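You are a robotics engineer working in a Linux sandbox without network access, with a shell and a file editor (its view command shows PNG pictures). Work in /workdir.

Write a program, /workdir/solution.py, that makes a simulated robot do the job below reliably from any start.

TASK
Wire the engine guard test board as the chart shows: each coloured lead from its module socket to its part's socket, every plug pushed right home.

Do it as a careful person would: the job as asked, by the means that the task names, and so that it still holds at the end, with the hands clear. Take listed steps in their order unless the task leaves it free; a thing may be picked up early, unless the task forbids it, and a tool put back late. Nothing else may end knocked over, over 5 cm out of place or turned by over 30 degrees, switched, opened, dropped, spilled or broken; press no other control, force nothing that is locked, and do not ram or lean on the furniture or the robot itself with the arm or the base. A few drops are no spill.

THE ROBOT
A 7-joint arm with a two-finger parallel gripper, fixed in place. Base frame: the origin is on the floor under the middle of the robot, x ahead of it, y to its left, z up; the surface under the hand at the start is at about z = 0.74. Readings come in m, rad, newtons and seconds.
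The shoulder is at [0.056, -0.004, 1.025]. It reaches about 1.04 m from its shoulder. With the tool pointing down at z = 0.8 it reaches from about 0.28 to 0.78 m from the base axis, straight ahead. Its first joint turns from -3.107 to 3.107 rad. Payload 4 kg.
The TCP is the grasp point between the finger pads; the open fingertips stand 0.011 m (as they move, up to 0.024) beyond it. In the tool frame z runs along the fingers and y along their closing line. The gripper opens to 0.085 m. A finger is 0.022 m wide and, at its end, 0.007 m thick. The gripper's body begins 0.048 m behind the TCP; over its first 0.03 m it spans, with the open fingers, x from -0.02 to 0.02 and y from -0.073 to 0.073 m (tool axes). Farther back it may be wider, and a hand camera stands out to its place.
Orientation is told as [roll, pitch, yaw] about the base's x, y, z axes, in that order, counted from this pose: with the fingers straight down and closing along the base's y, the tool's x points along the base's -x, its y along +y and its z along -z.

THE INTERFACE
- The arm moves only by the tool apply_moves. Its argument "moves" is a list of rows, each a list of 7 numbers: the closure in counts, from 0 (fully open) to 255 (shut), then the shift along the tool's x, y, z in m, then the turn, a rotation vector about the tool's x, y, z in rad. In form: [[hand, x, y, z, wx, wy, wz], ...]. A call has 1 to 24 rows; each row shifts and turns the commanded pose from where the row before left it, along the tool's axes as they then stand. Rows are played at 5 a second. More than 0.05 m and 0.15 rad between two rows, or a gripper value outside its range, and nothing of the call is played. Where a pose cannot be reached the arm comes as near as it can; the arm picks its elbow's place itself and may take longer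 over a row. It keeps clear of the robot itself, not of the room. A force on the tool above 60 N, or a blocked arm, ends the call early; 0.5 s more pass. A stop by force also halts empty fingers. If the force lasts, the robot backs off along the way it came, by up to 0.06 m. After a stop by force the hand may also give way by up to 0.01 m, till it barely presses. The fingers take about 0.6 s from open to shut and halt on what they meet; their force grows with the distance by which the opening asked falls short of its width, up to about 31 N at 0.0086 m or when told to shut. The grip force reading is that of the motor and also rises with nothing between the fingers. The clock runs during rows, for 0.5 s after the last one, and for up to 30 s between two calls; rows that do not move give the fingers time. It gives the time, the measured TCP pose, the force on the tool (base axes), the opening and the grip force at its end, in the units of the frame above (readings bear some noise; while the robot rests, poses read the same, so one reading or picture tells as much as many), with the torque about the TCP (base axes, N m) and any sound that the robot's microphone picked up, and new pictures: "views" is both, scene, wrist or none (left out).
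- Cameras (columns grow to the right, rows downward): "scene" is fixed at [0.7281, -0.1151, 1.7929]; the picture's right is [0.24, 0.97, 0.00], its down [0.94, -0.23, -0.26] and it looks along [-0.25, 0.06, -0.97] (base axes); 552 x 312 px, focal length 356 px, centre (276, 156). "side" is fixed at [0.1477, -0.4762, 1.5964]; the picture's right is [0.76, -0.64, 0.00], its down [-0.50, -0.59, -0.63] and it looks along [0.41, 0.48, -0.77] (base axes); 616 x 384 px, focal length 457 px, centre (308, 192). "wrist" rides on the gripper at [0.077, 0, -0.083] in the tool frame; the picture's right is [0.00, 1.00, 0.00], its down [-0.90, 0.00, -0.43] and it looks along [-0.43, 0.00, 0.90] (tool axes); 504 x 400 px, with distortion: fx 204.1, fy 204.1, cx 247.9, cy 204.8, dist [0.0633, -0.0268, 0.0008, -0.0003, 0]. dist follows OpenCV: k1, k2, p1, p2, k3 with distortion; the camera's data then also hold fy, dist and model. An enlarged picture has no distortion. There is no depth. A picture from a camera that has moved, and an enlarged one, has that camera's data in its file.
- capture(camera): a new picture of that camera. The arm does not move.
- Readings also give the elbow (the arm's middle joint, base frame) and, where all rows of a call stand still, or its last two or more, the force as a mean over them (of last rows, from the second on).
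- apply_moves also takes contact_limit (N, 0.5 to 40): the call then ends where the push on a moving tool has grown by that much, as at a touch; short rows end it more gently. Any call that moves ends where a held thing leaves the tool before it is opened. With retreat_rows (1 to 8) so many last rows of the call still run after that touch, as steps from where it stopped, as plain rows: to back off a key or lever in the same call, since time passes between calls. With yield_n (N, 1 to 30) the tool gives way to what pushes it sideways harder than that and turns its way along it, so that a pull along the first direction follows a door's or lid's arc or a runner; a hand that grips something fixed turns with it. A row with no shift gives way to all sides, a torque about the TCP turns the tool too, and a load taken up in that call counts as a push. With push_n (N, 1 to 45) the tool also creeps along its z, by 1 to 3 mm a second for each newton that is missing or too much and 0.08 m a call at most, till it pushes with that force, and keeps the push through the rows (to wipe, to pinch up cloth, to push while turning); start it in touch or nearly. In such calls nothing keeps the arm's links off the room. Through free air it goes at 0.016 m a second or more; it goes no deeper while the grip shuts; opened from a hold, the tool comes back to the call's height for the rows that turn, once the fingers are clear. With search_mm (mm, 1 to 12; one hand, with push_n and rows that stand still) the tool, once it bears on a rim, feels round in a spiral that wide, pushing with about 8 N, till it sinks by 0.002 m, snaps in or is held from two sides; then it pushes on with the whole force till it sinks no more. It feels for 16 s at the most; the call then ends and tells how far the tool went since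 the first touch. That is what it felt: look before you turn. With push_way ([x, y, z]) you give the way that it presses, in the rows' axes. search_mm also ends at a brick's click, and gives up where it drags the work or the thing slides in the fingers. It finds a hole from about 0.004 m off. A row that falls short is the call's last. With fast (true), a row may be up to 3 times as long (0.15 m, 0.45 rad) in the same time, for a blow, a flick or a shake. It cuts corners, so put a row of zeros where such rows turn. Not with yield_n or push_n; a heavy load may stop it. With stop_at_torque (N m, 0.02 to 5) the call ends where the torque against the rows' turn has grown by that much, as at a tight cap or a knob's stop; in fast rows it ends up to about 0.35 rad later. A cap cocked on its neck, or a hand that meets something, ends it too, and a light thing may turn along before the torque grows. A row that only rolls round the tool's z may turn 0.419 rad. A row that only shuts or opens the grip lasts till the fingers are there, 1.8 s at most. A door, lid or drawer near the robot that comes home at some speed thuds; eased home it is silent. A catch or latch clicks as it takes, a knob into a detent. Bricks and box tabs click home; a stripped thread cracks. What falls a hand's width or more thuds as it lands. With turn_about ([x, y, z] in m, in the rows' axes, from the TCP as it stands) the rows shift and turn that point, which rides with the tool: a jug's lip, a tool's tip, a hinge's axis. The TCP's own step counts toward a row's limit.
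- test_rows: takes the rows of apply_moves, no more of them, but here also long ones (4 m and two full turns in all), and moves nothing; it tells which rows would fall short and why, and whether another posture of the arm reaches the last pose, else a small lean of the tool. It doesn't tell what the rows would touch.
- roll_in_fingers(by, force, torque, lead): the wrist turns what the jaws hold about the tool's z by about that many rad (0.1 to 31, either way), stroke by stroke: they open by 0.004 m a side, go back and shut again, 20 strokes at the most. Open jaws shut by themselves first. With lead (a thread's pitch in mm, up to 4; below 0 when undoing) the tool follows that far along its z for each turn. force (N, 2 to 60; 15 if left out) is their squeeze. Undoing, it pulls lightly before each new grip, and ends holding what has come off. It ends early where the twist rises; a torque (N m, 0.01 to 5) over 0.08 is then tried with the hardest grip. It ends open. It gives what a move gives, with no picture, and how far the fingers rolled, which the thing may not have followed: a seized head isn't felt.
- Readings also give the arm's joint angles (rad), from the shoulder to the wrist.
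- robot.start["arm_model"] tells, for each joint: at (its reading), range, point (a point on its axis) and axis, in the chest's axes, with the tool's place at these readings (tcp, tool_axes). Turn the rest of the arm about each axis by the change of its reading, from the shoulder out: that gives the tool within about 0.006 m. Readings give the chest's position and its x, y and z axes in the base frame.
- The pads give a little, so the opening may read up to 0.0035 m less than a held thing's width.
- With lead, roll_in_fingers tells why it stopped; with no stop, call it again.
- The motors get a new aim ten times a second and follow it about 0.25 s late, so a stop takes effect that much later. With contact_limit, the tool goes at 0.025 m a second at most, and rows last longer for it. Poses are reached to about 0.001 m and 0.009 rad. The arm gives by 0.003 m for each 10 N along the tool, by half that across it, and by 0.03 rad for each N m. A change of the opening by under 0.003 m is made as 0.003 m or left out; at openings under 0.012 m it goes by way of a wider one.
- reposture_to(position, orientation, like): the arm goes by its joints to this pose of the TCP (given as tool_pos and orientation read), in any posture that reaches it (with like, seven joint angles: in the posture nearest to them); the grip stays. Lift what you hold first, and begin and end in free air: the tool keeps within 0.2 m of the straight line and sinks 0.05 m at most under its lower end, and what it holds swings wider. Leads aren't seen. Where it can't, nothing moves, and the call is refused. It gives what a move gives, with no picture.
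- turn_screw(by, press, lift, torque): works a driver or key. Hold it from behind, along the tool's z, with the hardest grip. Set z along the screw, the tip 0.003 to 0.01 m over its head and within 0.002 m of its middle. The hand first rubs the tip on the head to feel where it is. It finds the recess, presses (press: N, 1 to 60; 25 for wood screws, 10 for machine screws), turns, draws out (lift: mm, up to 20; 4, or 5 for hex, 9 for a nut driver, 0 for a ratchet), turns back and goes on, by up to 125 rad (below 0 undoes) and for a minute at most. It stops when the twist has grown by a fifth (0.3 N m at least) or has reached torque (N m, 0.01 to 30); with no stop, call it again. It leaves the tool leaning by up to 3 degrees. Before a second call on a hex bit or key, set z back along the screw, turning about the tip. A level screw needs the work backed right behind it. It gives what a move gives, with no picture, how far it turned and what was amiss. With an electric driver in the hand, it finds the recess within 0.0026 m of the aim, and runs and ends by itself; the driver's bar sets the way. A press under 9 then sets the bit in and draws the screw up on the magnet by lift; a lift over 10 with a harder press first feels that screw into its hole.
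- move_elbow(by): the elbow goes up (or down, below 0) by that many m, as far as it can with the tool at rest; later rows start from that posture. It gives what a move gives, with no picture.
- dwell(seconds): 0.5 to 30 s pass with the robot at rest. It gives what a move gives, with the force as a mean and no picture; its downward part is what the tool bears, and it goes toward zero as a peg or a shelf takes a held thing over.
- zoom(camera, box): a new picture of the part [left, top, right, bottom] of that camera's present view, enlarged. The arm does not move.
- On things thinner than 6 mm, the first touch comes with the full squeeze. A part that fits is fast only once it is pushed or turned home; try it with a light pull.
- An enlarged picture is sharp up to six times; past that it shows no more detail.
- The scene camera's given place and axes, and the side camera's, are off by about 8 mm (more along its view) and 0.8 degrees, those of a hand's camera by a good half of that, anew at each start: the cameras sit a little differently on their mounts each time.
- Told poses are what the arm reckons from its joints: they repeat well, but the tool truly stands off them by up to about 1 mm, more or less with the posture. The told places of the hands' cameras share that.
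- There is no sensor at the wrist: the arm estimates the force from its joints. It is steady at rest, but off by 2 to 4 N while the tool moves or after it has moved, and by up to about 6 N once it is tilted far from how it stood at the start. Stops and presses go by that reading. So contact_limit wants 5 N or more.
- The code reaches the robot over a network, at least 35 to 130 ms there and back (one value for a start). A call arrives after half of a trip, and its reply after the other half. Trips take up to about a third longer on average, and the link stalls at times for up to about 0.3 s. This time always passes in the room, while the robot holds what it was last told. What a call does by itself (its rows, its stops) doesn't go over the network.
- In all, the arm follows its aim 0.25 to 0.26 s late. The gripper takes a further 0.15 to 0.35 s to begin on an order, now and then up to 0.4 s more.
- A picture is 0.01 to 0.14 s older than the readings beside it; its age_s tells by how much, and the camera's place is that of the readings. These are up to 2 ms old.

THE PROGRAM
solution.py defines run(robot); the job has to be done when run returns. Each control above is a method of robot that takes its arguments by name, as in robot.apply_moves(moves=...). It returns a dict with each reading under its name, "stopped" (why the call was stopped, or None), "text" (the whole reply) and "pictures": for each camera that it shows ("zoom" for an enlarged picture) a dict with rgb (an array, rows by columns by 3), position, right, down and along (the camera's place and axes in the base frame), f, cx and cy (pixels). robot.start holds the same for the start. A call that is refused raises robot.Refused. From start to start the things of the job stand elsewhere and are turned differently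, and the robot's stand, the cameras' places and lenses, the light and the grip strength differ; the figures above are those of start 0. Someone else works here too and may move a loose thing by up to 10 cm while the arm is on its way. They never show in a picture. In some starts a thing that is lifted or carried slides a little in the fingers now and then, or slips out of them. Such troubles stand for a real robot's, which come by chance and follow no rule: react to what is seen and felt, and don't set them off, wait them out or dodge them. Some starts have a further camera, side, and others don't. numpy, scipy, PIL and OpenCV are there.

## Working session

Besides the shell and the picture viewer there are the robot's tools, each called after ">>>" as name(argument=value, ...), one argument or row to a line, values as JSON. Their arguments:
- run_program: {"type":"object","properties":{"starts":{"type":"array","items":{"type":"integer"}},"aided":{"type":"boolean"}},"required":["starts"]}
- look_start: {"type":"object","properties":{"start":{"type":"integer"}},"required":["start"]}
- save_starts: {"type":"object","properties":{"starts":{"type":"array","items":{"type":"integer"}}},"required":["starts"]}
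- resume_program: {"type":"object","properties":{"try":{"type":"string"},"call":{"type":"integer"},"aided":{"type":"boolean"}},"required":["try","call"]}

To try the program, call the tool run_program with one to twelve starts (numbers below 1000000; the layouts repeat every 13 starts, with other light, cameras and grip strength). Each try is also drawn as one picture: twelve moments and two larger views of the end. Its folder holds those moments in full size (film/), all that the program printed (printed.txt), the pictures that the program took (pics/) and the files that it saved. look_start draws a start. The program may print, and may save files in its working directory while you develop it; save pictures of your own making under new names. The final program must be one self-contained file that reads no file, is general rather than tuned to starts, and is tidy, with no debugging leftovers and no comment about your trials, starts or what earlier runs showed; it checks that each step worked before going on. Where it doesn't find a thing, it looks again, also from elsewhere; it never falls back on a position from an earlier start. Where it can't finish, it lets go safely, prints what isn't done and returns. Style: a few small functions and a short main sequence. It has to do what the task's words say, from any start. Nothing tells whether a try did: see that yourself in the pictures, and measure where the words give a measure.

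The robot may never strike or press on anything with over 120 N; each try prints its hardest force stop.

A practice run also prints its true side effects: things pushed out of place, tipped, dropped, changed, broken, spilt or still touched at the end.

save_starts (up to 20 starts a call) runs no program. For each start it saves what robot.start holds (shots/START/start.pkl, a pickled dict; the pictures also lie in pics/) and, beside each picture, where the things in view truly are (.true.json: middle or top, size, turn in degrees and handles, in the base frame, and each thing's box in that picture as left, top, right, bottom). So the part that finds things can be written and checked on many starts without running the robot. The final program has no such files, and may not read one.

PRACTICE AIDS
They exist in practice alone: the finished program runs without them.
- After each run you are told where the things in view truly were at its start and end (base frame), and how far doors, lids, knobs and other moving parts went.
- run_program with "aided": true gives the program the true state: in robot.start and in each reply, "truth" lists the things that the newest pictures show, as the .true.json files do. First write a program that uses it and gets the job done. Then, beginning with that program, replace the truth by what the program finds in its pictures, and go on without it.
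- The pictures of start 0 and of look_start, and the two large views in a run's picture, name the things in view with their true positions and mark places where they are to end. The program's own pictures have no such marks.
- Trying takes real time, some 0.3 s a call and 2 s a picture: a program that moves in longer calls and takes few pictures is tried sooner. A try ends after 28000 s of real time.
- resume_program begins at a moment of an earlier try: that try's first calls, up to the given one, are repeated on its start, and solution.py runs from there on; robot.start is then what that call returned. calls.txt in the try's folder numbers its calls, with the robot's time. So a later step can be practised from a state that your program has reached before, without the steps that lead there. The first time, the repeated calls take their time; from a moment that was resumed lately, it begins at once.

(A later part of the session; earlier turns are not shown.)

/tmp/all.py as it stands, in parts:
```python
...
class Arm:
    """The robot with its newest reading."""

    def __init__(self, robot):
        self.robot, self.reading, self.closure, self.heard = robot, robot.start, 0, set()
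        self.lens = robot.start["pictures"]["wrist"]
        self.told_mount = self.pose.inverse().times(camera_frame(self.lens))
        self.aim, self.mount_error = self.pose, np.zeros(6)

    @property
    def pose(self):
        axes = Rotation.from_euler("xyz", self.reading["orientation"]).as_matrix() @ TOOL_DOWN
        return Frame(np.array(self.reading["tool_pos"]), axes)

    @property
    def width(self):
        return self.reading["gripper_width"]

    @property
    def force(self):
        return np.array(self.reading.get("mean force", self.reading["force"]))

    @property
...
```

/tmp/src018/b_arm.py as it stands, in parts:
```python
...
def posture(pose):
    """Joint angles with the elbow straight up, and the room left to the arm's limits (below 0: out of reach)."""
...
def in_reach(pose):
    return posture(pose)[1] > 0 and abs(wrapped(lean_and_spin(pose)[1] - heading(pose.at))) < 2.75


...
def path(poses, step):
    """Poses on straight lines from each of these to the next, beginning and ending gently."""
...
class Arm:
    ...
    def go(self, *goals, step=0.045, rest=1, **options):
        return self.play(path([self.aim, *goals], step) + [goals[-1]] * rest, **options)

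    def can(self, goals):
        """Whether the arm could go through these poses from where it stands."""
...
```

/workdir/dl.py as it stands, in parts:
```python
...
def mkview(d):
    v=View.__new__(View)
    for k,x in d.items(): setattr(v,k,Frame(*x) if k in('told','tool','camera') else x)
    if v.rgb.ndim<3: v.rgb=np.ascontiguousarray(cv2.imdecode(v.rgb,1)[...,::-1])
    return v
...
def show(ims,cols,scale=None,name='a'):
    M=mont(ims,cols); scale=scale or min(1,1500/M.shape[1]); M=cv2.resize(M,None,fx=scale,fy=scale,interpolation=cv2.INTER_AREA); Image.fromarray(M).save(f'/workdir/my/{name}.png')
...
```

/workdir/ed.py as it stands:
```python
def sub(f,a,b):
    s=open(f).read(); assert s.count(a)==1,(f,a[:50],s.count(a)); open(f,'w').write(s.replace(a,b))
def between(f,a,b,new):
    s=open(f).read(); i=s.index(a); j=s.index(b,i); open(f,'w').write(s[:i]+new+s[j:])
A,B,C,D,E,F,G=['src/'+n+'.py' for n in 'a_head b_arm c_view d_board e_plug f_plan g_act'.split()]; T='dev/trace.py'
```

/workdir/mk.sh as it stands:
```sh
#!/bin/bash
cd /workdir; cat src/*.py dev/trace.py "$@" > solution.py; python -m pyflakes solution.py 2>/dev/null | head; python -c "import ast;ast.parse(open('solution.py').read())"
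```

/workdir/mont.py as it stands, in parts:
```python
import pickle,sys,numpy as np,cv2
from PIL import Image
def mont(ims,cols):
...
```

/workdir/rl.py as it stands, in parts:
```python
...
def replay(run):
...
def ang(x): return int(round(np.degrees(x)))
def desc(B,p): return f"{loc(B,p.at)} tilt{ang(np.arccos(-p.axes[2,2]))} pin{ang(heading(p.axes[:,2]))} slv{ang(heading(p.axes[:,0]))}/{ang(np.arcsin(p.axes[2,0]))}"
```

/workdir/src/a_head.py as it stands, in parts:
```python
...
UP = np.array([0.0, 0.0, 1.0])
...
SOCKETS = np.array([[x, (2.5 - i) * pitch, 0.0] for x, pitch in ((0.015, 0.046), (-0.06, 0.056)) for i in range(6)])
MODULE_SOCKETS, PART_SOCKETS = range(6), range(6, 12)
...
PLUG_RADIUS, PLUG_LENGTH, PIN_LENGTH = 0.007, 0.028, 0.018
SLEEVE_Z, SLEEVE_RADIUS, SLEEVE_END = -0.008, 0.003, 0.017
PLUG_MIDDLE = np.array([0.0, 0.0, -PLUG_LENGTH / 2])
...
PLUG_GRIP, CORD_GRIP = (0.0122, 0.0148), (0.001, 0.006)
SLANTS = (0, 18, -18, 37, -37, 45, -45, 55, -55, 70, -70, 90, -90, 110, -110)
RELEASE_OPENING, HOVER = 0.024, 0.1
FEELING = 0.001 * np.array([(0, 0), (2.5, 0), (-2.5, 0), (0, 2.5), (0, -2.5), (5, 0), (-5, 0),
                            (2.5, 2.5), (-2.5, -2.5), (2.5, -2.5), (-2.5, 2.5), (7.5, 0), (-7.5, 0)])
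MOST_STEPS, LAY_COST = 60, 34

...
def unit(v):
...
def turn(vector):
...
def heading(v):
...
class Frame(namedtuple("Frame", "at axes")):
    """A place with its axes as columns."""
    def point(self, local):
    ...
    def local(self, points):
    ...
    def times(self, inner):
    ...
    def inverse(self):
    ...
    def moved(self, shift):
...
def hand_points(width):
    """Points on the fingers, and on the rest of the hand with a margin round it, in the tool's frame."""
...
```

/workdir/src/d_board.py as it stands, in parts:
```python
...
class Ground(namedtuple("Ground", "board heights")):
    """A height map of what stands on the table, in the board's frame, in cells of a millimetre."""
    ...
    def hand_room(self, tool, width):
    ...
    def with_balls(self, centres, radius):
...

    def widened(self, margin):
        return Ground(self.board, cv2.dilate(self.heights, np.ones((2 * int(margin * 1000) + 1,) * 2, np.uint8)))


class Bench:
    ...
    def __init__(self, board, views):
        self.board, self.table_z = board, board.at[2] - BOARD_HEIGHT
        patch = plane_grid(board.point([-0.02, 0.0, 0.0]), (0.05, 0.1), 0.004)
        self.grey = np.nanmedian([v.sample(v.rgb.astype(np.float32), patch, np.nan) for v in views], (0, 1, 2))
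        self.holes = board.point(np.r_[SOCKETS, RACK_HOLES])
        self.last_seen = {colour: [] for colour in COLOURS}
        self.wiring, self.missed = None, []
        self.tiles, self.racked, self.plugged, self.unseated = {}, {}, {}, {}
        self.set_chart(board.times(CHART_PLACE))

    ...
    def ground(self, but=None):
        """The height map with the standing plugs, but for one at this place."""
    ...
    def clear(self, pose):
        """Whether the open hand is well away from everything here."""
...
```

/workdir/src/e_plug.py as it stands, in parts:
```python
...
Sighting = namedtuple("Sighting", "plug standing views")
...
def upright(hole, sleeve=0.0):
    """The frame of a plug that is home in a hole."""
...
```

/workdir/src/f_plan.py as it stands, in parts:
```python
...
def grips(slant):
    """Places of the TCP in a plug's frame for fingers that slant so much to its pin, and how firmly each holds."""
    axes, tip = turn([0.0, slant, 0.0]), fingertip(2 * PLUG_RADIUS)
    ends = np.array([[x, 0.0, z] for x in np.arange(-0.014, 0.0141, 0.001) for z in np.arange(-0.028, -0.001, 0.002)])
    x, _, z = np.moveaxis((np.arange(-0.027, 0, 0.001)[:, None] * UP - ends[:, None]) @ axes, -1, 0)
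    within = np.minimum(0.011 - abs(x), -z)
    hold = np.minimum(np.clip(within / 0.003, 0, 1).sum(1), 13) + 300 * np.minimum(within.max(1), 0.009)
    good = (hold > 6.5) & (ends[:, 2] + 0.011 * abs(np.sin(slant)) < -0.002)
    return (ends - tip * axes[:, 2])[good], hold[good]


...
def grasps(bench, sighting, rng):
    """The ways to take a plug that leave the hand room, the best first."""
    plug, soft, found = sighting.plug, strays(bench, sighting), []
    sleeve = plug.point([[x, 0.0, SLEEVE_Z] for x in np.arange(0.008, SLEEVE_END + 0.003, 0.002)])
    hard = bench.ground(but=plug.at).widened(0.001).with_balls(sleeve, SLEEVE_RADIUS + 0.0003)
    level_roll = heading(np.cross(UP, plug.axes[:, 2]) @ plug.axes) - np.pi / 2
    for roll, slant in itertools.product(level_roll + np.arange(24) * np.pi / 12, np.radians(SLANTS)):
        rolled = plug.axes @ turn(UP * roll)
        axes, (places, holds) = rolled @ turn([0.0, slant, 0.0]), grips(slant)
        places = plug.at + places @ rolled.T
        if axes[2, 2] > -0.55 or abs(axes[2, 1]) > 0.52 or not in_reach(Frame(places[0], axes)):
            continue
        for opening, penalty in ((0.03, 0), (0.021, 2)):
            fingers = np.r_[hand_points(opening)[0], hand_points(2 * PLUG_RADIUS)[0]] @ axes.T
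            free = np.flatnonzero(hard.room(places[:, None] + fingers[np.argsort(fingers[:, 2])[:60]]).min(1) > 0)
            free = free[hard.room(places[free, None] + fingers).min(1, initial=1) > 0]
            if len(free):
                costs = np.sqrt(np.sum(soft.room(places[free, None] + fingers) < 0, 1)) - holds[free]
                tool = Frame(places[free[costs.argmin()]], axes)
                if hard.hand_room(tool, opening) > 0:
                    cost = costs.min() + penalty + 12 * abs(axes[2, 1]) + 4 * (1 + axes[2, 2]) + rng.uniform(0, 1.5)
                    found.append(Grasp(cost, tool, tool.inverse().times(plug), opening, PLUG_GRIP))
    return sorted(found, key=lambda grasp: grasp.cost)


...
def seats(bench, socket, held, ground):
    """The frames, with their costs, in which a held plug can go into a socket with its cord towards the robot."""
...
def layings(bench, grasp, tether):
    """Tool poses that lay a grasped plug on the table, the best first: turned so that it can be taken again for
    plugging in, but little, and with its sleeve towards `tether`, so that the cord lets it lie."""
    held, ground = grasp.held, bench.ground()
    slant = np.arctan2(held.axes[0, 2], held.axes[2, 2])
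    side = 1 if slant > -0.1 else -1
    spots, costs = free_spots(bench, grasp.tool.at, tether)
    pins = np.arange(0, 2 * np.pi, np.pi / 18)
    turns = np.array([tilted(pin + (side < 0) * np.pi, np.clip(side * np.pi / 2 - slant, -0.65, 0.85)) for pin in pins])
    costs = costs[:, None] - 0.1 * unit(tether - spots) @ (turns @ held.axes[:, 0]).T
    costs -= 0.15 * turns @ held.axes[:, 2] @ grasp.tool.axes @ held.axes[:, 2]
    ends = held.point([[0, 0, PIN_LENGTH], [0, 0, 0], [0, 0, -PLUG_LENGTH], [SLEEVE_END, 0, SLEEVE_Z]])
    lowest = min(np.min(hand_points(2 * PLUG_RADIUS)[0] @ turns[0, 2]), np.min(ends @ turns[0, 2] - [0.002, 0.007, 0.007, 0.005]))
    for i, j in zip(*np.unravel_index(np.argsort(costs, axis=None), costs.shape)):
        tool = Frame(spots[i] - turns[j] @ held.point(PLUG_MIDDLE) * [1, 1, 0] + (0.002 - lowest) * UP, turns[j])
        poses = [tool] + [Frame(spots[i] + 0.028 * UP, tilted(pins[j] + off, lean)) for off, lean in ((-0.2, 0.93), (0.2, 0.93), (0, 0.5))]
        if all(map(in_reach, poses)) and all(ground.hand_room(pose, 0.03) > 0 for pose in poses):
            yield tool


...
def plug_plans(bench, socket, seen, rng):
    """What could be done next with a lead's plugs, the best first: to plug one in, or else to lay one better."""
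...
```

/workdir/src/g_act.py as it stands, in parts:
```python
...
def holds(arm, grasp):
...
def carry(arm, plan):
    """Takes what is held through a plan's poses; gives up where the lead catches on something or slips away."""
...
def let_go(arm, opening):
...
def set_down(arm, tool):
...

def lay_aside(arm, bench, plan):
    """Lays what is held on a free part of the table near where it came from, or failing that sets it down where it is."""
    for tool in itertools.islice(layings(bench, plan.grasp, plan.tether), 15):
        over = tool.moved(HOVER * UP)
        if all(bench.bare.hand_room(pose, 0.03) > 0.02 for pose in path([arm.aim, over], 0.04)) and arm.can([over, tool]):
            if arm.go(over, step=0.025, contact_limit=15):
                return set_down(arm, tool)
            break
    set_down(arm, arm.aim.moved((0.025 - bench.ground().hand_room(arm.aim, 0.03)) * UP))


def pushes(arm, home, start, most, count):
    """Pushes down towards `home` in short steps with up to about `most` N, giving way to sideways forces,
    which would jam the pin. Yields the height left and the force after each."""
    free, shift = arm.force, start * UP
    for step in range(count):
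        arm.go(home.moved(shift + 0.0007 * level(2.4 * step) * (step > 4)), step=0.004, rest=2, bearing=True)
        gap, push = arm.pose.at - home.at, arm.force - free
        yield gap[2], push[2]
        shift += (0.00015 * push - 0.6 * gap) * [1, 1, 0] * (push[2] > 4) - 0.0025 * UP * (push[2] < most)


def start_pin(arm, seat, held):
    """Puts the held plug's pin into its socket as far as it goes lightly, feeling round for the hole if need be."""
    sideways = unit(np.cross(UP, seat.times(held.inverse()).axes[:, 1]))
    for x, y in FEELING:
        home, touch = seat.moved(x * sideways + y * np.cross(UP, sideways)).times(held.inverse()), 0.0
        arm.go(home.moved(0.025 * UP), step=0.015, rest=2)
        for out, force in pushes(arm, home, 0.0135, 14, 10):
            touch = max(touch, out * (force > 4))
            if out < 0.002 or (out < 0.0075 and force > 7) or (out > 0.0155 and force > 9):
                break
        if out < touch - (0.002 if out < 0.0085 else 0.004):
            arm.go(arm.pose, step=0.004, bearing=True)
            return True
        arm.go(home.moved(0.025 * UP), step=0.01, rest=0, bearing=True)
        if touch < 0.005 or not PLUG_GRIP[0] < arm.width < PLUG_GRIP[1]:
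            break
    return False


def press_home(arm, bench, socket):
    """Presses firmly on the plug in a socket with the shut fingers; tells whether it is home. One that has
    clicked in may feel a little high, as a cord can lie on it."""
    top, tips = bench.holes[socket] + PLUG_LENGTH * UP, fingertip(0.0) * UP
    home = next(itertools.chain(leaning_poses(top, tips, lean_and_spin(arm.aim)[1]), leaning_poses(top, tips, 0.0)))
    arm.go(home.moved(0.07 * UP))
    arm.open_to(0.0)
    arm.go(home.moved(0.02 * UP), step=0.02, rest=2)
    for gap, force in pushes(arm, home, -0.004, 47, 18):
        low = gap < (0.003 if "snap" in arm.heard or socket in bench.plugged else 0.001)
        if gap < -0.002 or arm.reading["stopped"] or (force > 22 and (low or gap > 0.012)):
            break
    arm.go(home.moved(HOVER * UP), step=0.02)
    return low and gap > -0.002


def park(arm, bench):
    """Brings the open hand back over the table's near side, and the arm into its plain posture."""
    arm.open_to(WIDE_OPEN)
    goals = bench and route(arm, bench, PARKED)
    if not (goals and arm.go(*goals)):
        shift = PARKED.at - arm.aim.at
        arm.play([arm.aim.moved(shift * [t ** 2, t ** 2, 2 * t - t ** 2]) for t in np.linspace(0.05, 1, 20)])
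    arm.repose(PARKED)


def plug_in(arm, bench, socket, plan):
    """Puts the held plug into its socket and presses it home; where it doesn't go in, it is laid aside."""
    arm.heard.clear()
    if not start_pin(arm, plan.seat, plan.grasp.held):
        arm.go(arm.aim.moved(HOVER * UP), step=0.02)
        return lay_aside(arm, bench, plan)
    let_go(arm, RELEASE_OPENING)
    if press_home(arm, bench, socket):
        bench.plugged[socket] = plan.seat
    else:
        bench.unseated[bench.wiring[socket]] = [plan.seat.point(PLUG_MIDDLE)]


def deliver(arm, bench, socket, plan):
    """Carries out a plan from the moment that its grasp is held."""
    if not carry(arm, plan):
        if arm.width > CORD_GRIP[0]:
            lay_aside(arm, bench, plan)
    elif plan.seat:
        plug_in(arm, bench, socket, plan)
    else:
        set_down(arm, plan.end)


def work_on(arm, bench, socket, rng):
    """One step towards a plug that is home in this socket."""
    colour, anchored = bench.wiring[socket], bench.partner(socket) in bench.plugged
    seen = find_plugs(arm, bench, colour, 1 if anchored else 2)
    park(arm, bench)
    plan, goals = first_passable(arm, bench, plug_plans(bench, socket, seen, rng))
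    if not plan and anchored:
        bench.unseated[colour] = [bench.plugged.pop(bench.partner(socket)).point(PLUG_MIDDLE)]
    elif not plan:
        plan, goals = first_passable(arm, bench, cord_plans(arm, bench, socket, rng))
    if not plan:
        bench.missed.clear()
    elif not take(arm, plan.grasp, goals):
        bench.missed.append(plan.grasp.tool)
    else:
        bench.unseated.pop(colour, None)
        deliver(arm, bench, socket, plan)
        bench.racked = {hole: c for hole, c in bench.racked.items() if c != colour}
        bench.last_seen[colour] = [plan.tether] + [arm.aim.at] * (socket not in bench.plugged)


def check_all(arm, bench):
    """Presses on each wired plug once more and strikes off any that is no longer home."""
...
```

```bash
cd /workdir && python - <<'E'
from ed import *
sub(B,'''    @property
    def force(self):''','''    @property
    def holding(self):
        return self.closure == 255 and self.width > CORD_GRIP[0]

    @property
    def force(self):''')
between(G,"def lay_aside(","def pushes(",'''def lay_aside(arm, bench, plan):
    """Lays what is held on a free part of the table near where it came from, if it can get there."""
    for tool in itertools.islice(layings(bench, plan.grasp, plan.tether), 15):
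        over = tool.moved(HOVER * UP)
        if all(bench.bare.hand_room(pose, 0.03) > 0.02 for pose in path([arm.aim, over], 0.04)) and arm.can([over, tool]):
            if arm.go(over, step=0.025, contact_limit=15):
                set_down(arm, tool)
            return


''')
sub(G,'''    """Brings the open hand back over the table's near side, and the arm into its plain posture."""
''','''    """Sets down what is still held; brings the hand back over the table's near side, in the arm's plain posture."""
    if arm.holding:
        set_down(arm, arm.aim.moved((0.025 - bench.ground().hand_room(arm.aim, 0.03)) * UP))
''')
between(G,"def plug_in(","def work_on(",'''def deliver(arm, bench, socket, plan):
    """Carries out a plan from the moment that its grasp is held. What doesn't get there is laid aside."""
    arrived = carry(arm, plan)
    arm.heard.clear()
    if arrived and not plan.seat:
        set_down(arm, plan.end)
    elif arrived and start_pin(arm, plan.seat, plan.grasp.held):
        let_go(arm, RELEASE_OPENING)
        if press_home(arm, bench, socket):
            bench.plugged[socket] = plan.seat
        else:
            bench.unseated[bench.wiring[socket]] = [plan.seat.point(PLUG_MIDDLE)]
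    elif arm.holding:
        arm.go(arm.aim.moved(arrived * HOVER * UP), step=0.02)
        lay_aside(arm, bench, plan)


''')
sub(G,'''        work_on(arm, bench, socket, rng)
        if len(bench.plugged) == len(SOCKETS):
            check_all(arm, bench)
''','''        with contextlib.suppress(arm.robot.Refused):
            work_on(arm, bench, socket, rng)
            if len(bench.plugged) == len(SOCKETS):
                check_all(arm, bench)
''')
E
./mk.sh; export OMP_NUM_THREADS=1; cat dl.py | head -20; sed -i '/p.again/d; s/p.cost/g.cost/' t_plan.py; python t_plan.py 016_start13 1200 | head -12
```

```text
import glob,pickle,sys,numpy as np,cv2
from PIL import Image
from mont import mont
src=''.join(open(f).read() for f in sorted(glob.glob('/workdir/src/*.py')))
open('/tmp/all.py','w').write(src)
exec(compile(src,'/tmp/all.py','exec'),globals())
def mkview(d):
    v=View.__new__(View)
    for k,x in d.items(): setattr(v,k,Frame(*x) if k in('told','tool','camera') else x)
    if v.rgb.ndim<3: v.rgb=np.ascontiguousarray(cv2.imdecode(v.rgb,1)[...,::-1])
    return v
def load(run):
    D=pickle.load(open(f'/workdir/runs/{run}/set.pkl','rb'))
    D['board']=Frame(*D['board'])
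    for k in('cal','survey','chart'): D[k]=[mkview(v) for v in D[k]]
    D['close']=[(n,p,[mkview(v) for v in vs]) for n,p,vs in D['close']]
    return D
RUNS=[f'011_start{s}' for s in (1,2,3,4,5,6,9,10)]
def show(ims,cols,scale=None,name='a'):
    M=mont(ims,cols); scale=scale or min(1,1500/M.shape[1]); M=cv2.resize(M,None,fx=scale,fy=scale,interpolation=cv2.INTER_AREA); Image.fromarray(M).save(f'/workdir/my/{name}.png')
1236 whi -319,168,-23 tilt90 pin46 slv-44/-7 slant110 cost-12 -> -302,164,-21 tilt90 pin100 slv10/-7 1.1s
1307 yel -322,245,-24 tilt90 pin62 slv-27/27 slant-90 cost-14 -> -302,224,-21 tilt90 pin100 slv10/27 1.1s
1384 gre -310,86,-24 tilt90 pin-12 slv-102/-11 slant110 cost-12 -> -298,64,-20 tilt90 pin80 slv-10/-11 1.1s
1447 red -302,-108,-24 tilt73 pin-15 slv78/-10 slant90 cost-14 -> -302,-124,-20 tilt90 pin-100 slv-10/-10 1.1s
1520 bla -311,-218,-24 tilt89 pin-31 slv-122/-9 slant90 cost-14 -> -291,-179,-20 tilt90 pin50 slv-40/-9 1.1s
1581 blu -155,-257,-24 tilt90 pin-63 slv26/71 slant90 cost-6 -> -175,-263,-21 tilt90 pin-70 slv20/71 1.1s
1652 blu -326,-80,-24 tilt89 pin-123 slv-34/62 slant90 cost-14 -> -305,-83,-21 tilt90 pin-110 slv-20/62 1.1s
1715 gre -297,46,-19 tilt101 pin74 slv-14/-14 slant45 cost-8 insert 1.0s
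1838 bla -276,-151,-24 tilt89 pin42 slv128/69 slant-90 cost-11 -> -291,-179,-21 tilt90 pin50 slv140/69 1.1s
1906 bla -290,-155,-20 tilt97 pin43 slv162/76 slant-55 cost-5 insert 1.1s
2010 blu -272,-37,-24 tilt89 pin-159 slv-70/47 slant-90 cost-15 -> -311,-39,-21 tilt90 pin-140 slv-50/47 1.1s
2071 blu -291,21,-24 tilt89 pin-153 slv-64/39 slant90 cost-14 -> -309,-21,-21 tilt90 pin-130 slv-40/39 1.1s
```

```bash
cd /workdir && export OMP_NUM_THREADS=1; cat > t_why.py <<'E'
from rl import *
import warnings; warnings.simplefilter('ignore')
B,D=replay(sys.argv[1]); rng=np.random.default_rng(0)
for i in PART_SOCKETS: B.plugged[i]=upright(B.holes[i])
ims=[]
for d in D:
    if d[0]!='examine' or round(d[1]) not in map(int,sys.argv[2:]) or not d[6]: continue
    _,clock,c,place,views,known,plug=d; plug=Frame(*plug); views=[mkview(v) for v in views]
    s=B.wiring.index(c); gs=grasps(B,Sighting(plug,False,views),rng)
    print(clock,c,desc(B,plug),len(gs))
    for g in gs[:14]:
        print('   cost%.0f slant%d ytilt%.2f'%(g.cost,ang(np.arctan2(g.held.axes[0,2],g.held.axes[2,2])),g.tool.axes[2,1]),[round(c) for c,_ in seats(B,s,g.held,B.ground())])
    ims+=[v.rgb for v in views]
show(ims,4)
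E
python t_why.py 016_start13 1652 2010 2071
```

```text
1651.8 blue -326,-80,-24 tilt89 pin-123 slv-34/62 8
   cost-14 slant-90 ytilt-0.00 []
   cost-14 slant90 ytilt0.00 []
   cost-12 slant-90 ytilt-0.00 []
   cost-11 slant90 ytilt0.00 []
   cost-5 slant-70 ytilt-0.00 []
   cost-5 slant70 ytilt0.00 []
   cost-4 slant-70 ytilt-0.00 []
   cost-3 slant70 ytilt0.00 []
2009.9 blue -272,-37,-24 tilt89 pin-159 slv-70/47 4
   cost-14 slant-90 ytilt0.00 []
   cost-14 slant90 ytilt0.00 []
   cost-13 slant90 ytilt0.00 []
   cost-11 slant-90 ytilt0.00 []
2070.6 blue -291,21,-24 tilt89 pin-153 slv-64/39 8
   cost-14 slant90 ytilt0.00 []
   cost-14 slant-90 ytilt-0.00 []
   cost-13 slant-90 ytilt-0.00 []
   cost-12 slant90 ytilt0.00 []
   cost-6 slant-70 ytilt-0.00 []
   cost-6 slant70 ytilt0.00 []
   cost-5 slant-70 ytilt-0.00 []
   cost-5 slant70 ytilt0.00 []
```

View /workdir/my/a.png

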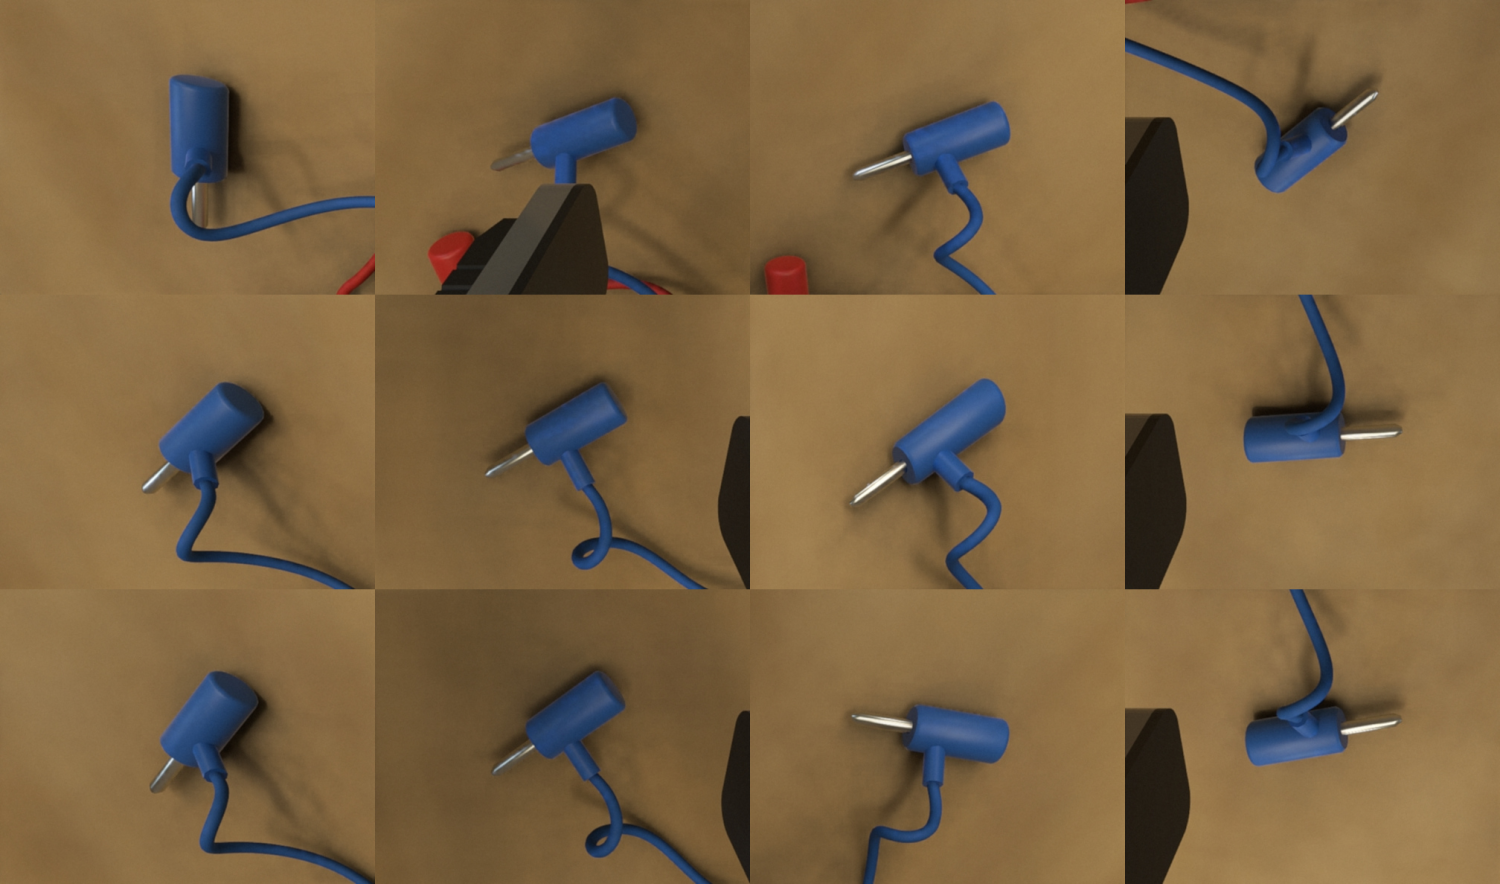

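```bash
cd /workdir && export OMP_NUM_THREADS=1; python - <<'E'
from ed import *
sub(F,"for z in np.arange(-0.028, -0.001, 0.002)])","for z in np.arange(-0.028, -0.001, 0.001)])")
sub(F,"good = (hold > 6.5)","good = (hold > 6)")
sub(A,"SLANTS = (0, 18, -18, 37, -37,","SLANTS = (0, 18, -18, 34, -34, 38, -38,")
between(A,"FEELING = ","MOST_STEPS",'''FEELING = 0.001 * np.array([(0, 0), (2.5, 0), (-2.5, 0), (0, 2.5), (0, -2.5), (0, 0), (5, 0), (-5, 0),
                            (2.5, 2.5), (-2.5, -2.5), (2.5, -2.5), (-2.5, 2.5), (7.5, 0), (-7.5, 0)])
''')
between(G,"def start_pin(","def press_home(",'''def start_pin(arm, seat, held):
    """Puts the held plug's pin into its socket as far as it goes lightly, feeling round for the hole if need be.
    The plug may have slid in the fingers, so depths count from where the pin has met the board."""
    sideways, stops = unit(np.cross(UP, seat.times(held.inverse()).axes[:, 1])), []
    for x, y in FEELING:
        surface, touch = max(stops[-3:], default=PIN_LENGTH), 0.0
        home = seat.moved(x * sideways + y * np.cross(UP, sideways)).times(held.inverse())
        arm.go(home.moved((surface + 0.007) * UP), step=0.015, rest=2)
        for out, force in pushes(arm, home, surface - 0.0045, 14, 10):
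            touch, depth = max(touch, out * (force > 4)), surface - out
            if depth > 0.016 or (depth > 0.0105 and force > 7) or (depth < 0.0025 and force > 9):
                break
        if touch - out > (0.002 if depth > 0.0095 else 0.004):
            arm.go(arm.pose, step=0.004, bearing=True)
            return True
        stops.append(out)
        arm.go(home.moved((max(surface, out) + 0.007) * UP), step=0.01, rest=0, bearing=True)
        if touch < 0.005 or not arm.holding:
            break
    return False


''')
E
python t_why.py 016_start13 1652 2010 2071 1838 1581| grep -v "slant-\?[79]0"; time python t_plan.py 016_start15 1200
```

```text
1581.2 blue -155,-257,-24 tilt90 pin-63 slv26/71 8
1651.8 blue -326,-80,-24 tilt89 pin-123 slv-34/62 8
1838.1 black -276,-151,-24 tilt89 pin42 slv128/69 12
   cost-1 slant34 ytilt0.00 [3, 4, 4, 5, 5]
   cost-0 slant34 ytilt0.00 [3, 4, 4, 5, 5]
   cost-0 slant38 ytilt0.00 [3, 5, 5, 6, 6]
   cost0 slant38 ytilt0.00 [3, 5, 5, 6, 6]
2009.9 blue -272,-37,-24 tilt89 pin-159 slv-70/47 8
2070.6 blue -291,21,-24 tilt89 pin-153 slv-64/39 10
   cost-4 slant34 ytilt0.00 [2, 3, 3, 4, 5]
   cost-3 slant34 ytilt0.00 [2, 3, 3, 4, 5]
1220 blu -340,-52,-24 tilt90 pin72 slv-18/1 slant38 cost-6 insert 1.0s
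1372 gre -307,40,-24 tilt90 pin9 slv-80/-10 slant90 cost-14 -> -298,64,-20 tilt90 pin80 slv-10/-10 0.9s
1435 bla -300,-227,-24 tilt90 pin-32 slv-122/15 slant90 cost-14 -> -287,-205,-21 tilt90 pin20 slv-70/15 0.9s
1495 bla -313,-159,-24 tilt91 pin6 slv-83/-8 slant-90 cost-15 -> -289,-181,-21 tilt90 pin40 slv-50/-8 0.9s
1555 bla -272,-11,-24 tilt90 pin12 slv-78/22 slant90 cost-14 -> -273,-18,-21 tilt90 pin60 slv-30/22 0.9s
1614 bla -313,-93,-24 tilt90 pin53 slv-37/45 slant34 cost-5 insert 0.9s
1678 gre -286,-66,-24 tilt90 pin60 slv-30/-10 slant38 cost-7 insert 1.0s
1772 yel -233,345,-24 tilt90 pin18 slv-72/8 slant34 cost-7 insert 0.9s
1867 whi -152,292,-24 tilt90 pin-22 slv-112/52 slant34 cost-4 insert 1.0s
1949 whi -62,332,-24 tilt90 pin-48 slv-138/76 slant34 cost-7 insert 1.0s
2050 bla -133,37,2 tilt88 pin-39 slv46/62 slant-34 cost-9 insert 2.0s
2102 bla -134,40,1 tilt104 pin-36 slv73/54 slant-55 cost2 insert 1.3s
2217 bla 12,-113,8 tilt91 pin133 slv-136/40 slant90 cost-11 -> 54,-308,-21 tilt90 pin10 slv100/40 1.1s
2266 bla 18,-125,6 tilt85 pin-62 slv-45/85 slant-55 cost4 insert 1.0s
2313 bla 10,-109,7 tilt91 pin131 slv-138/24 slant90 cost-7 -> 54,-308,-21 tilt90 pin10 slv100/24 1.1s
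2382 bla -257,-7,-24 tilt90 pin-102 slv-13/56 slant34 cost-4 insert 1.0s
2439 bla -244,35,-24 tilt89 pin-125 slv-36/68 slant38 cost-4 insert 1.0s
2499 bla -261,-33,-24 tilt90 pin-75 slv13/78 slant-45 cost-5 insert 1.0s
real	0m19.565s
user	0m19.560s
sys	0m0.204s
```

```bash
cd /workdir && export OMP_NUM_THREADS=1; cat > /tmp/t.py <<'E'
import sys; sys.path.insert(0,'/workdir')
from rl import *
B,D=replay('016_start13')
for i in PART_SOCKETS: B.plugged[i]=upright(B.holes[i])
for d in D:
    if d[0]!='examine' or round(d[1]) not in (1581,1652,2010,2071): continue
    plug=Frame(*d[6]); print(desc(B,plug), np.round(B.board.local(plug.at),4))
    sleeve = plug.point([[x, 0.0, SLEEVE_Z] for x in np.arange(0.008, SLEEVE_END + 0.003, 0.002)])
    hard = B.ground(but=plug.at).widened(0.001).with_balls(sleeve, SLEEVE_RADIUS + 0.0003)
    level_roll = heading(np.cross(UP, plug.axes[:, 2]) @ plug.axes) - np.pi / 2
    for roll,slant in itertools.product(level_roll+np.array([0,np.pi]),np.radians([34,-34,38,-38,45,-45])):
        rolled = plug.axes @ turn(UP * roll)
        axes, (places, holds) = rolled @ turn([0.0, slant, 0.0]), grips(slant)
        places = plug.at + places @ rolled.T
        if axes[2,2]>0: continue
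        fingers = np.r_[hand_points(.03)[0], hand_points(2 * PLUG_RADIUS)[0]] @ axes.T
        room=hard.room(places[:,None]+fingers).min(1)
        k=room.argmax()
        print('  ',ang(slant),round(axes[2,2],2),'reach %.2f'%posture(Frame(places[0],axes))[1],in_reach(Frame(places[0],axes)),'room %.1f'%(room.max()*1000),holds[room>0].round(1),'hand %.1f'%(hard.hand_room(Frame(places[k],axes),.03)*1000))
E
python /tmp/t.py
```

```text
-155,-257,-24 tilt90 pin-63 slv26/71 [-0.1547 -0.2574 -0.0238]
   34 -0.56 reach 0.05 True room 0.1 [6.9] hand -16.9
   38 -0.62 reach 0.07 True room -0.4 [] hand -8.6
   45 -0.71 reach 0.11 True room -1.5 [] hand -3.9
   -34 -0.56 reach 0.07 True room 0.1 [6.9] hand -11.5
   -38 -0.62 reach 0.07 True room -0.4 [] hand -8.6
   -45 -0.71 reach 0.10 True room -1.5 [] hand -3.9
-326,-80,-24 tilt89 pin-123 slv-34/62 [-0.3261 -0.08   -0.0242]
   34 -0.57 reach 0.46 True room -0.1 [] hand -16.3
   38 -0.62 reach 0.41 True room -0.7 [] hand -7.7
   45 -0.71 reach 0.33 True room -1.8 [] hand -1.1
   -34 -0.57 reach 0.48 True room -0.1 [] hand 0.4
   -38 -0.62 reach 0.43 True room -0.7 [] hand -0.1
   -45 -0.71 reach 0.35 True room -1.8 [] hand -1.1
-272,-37,-24 tilt89 pin-159 slv-70/47 [-0.272  -0.0371 -0.0241]
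   34 -0.57 reach 0.45 True room -0.6 [] hand -66.3
   38 -0.63 reach 0.53 True room -0.5 [] hand -57.2
   45 -0.72 reach 0.68 True room -1.5 [] hand -41.4
   -34 -0.57 reach 0.47 True room -0.6 [] hand -17.7
   -38 -0.63 reach 0.54 True room -0.5 [] hand -8.4
   -45 -0.72 reach 0.69 True room -1.5 [] hand -0.9
-291,21,-24 tilt89 pin-153 slv-64/39 [-0.291   0.0213 -0.0238]
   34 -0.57 reach 0.50 True room 0.5 [6.6 6.9] hand -40.6
   38 -0.63 reach 0.58 True room -0.2 [] hand -36.8
   45 -0.72 reach 0.73 True room -1.2 [] hand -19.3
   -34 -0.57 reach 0.52 True room 0.5 [6.9 6.6] hand 1.0
   -38 -0.63 reach 0.60 True room -0.2 [] hand 0.4
   -45 -0.72 reach 0.74 True room -1.2 [] hand -0.6
numpy/lib/_nanfunctions_impl.py:1216: RuntimeWarning: All-NaN slice encountered
  return fnb._ureduce(a, func=_nanmedian, keepdims=keepdims,
```

```bash
cd /workdir && export OMP_NUM_THREADS=1; python - <<'E'
from ed import *
sub(F,"    hard = bench.ground(but=plug.at).widened(0.001).with_balls(sleeve, SLEEVE_RADIUS + 0.0003)\n",
"    hard = bench.ground(but=plug.at).widened(0.001).lowered(0.0007).with_balls(sleeve, SLEEVE_RADIUS + 0.0003)\n")
sub(D,"    def widened(self, margin):","""    def lowered(self, depth):
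        return Ground(self.board, self.heights - depth)

    def widened(self, margin):""")
sub(D,"self.wiring, self.missed = None, []","self.wiring, self.missed, self.laid = None, [], []")
sub(F,'''    plugging in, but little, and with its sleeve towards `tether`, so that the cord lets it lie."""''',
'''    plugging in, but little, with its sleeve towards `tether`, so that the cord lets it lie, and not as before."""''')
sub(F,"    ends = held.point([[0, 0, PIN_LENGTH]","""    for before in bench.laid:
        costs += np.outer(np.clip(0.5 - 3 * np.linalg.norm(spots - before.at, axis=1), 0, 1),
                          np.clip(turns @ held.axes[:, 2] @ before.axes[:, 2], 0, 1))
    ends = held.point([[0, 0, PIN_LENGTH]""")
sub(F,"((-0.2, 0.93), (0.2, 0.93), (0, 0.5))","((-0.2, 0.97), (0.2, 0.97), (0, 0.5))")
sub(G,"        set_down(arm, plan.end)\n","        set_down(arm, plan.end)\n        bench.laid.append(plan.end.times(plan.grasp.held))\n")
sub(G,"            bench.plugged[socket] = plan.seat\n","            bench.plugged[socket], bench.laid = plan.seat, []\n")
E
python t_why.py 016_start13 1652 2010 2071 1581| grep -v "slant-\?[79]0"; ./mk.sh; cat > /tmp/t.py <<'E'
import sys; sys.path.insert(0,'/workdir')
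from rl import *
import warnings; warnings.simplefilter('ignore')
B,D=replay('016_start13'); rng=np.random.default_rng(0)
for i in PART_SOCKETS: B.plugged[i]=upright(B.holes[i])
for d in D:
    if d[0]!='examine' or round(d[1]) not in (1384,2010): continue
    plug=Frame(*d[6]); views=[mkview(v) for v in d[4]]; B.laid=[]
    B.tiles={0:(views[0],{'a':np.zeros(views[0].rgb.shape[:2],np.float32)})}
    print(desc(B,plug))
    for k in range(5):
        p=next(p for p in plug_plans(B,B.wiring.index(d[2]),[Sighting(plug,False,views)],rng) if not p.seat)
        B.laid.append(p.end.times(p.grasp.held)); print('   ',desc(B,B.laid[-1]))
E
python /tmp/t.py
```

```text
1581.2 blue -155,-257,-24 tilt90 pin-63 slv26/71 12
1651.8 blue -326,-80,-24 tilt89 pin-123 slv-34/62 14
   cost-4 slant38 ytilt0.00 [3, 5, 6, 6]
   cost-3 slant34 ytilt0.00 [3, 4, 5, 5]
   cost-3 slant38 ytilt0.00 [3, 5, 6, 6]
   cost-2 slant34 ytilt0.00 [3, 4, 5, 5]
2009.9 blue -272,-37,-24 tilt89 pin-159 slv-70/47 12
2070.6 blue -291,21,-24 tilt89 pin-153 slv-64/39 16
   cost-6 slant34 ytilt0.00 [2, 3, 3, 4, 5]
   cost-5 slant38 ytilt0.00 [2, 3, 3, 5, 6]
-310,86,-24 tilt90 pin-12 slv-102/-11
    -298,64,-20 tilt90 pin80 slv-10/-11
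    -167,245,-20 tilt90 pin-20 slv-110/-11
    -298,56,-20 tilt90 pin-80 slv-170/-11
    -178,264,-20 tilt90 pin80 slv-10/-11
    -271,-79,-20 tilt90 pin50 slv-40/-11
-272,-37,-24 tilt89 pin-159 slv-70/47
    -311,-39,-21 tilt90 pin-140 slv-50/47
    -309,-19,-21 tilt90 pin130 slv-140/47
    -249,99,-21 tilt90 pin-130 slv-40/47
    -249,-201,-21 tilt90 pin-130 slv-40/47
    -218,-64,-21 tilt90 pin-80 slv10/47
```

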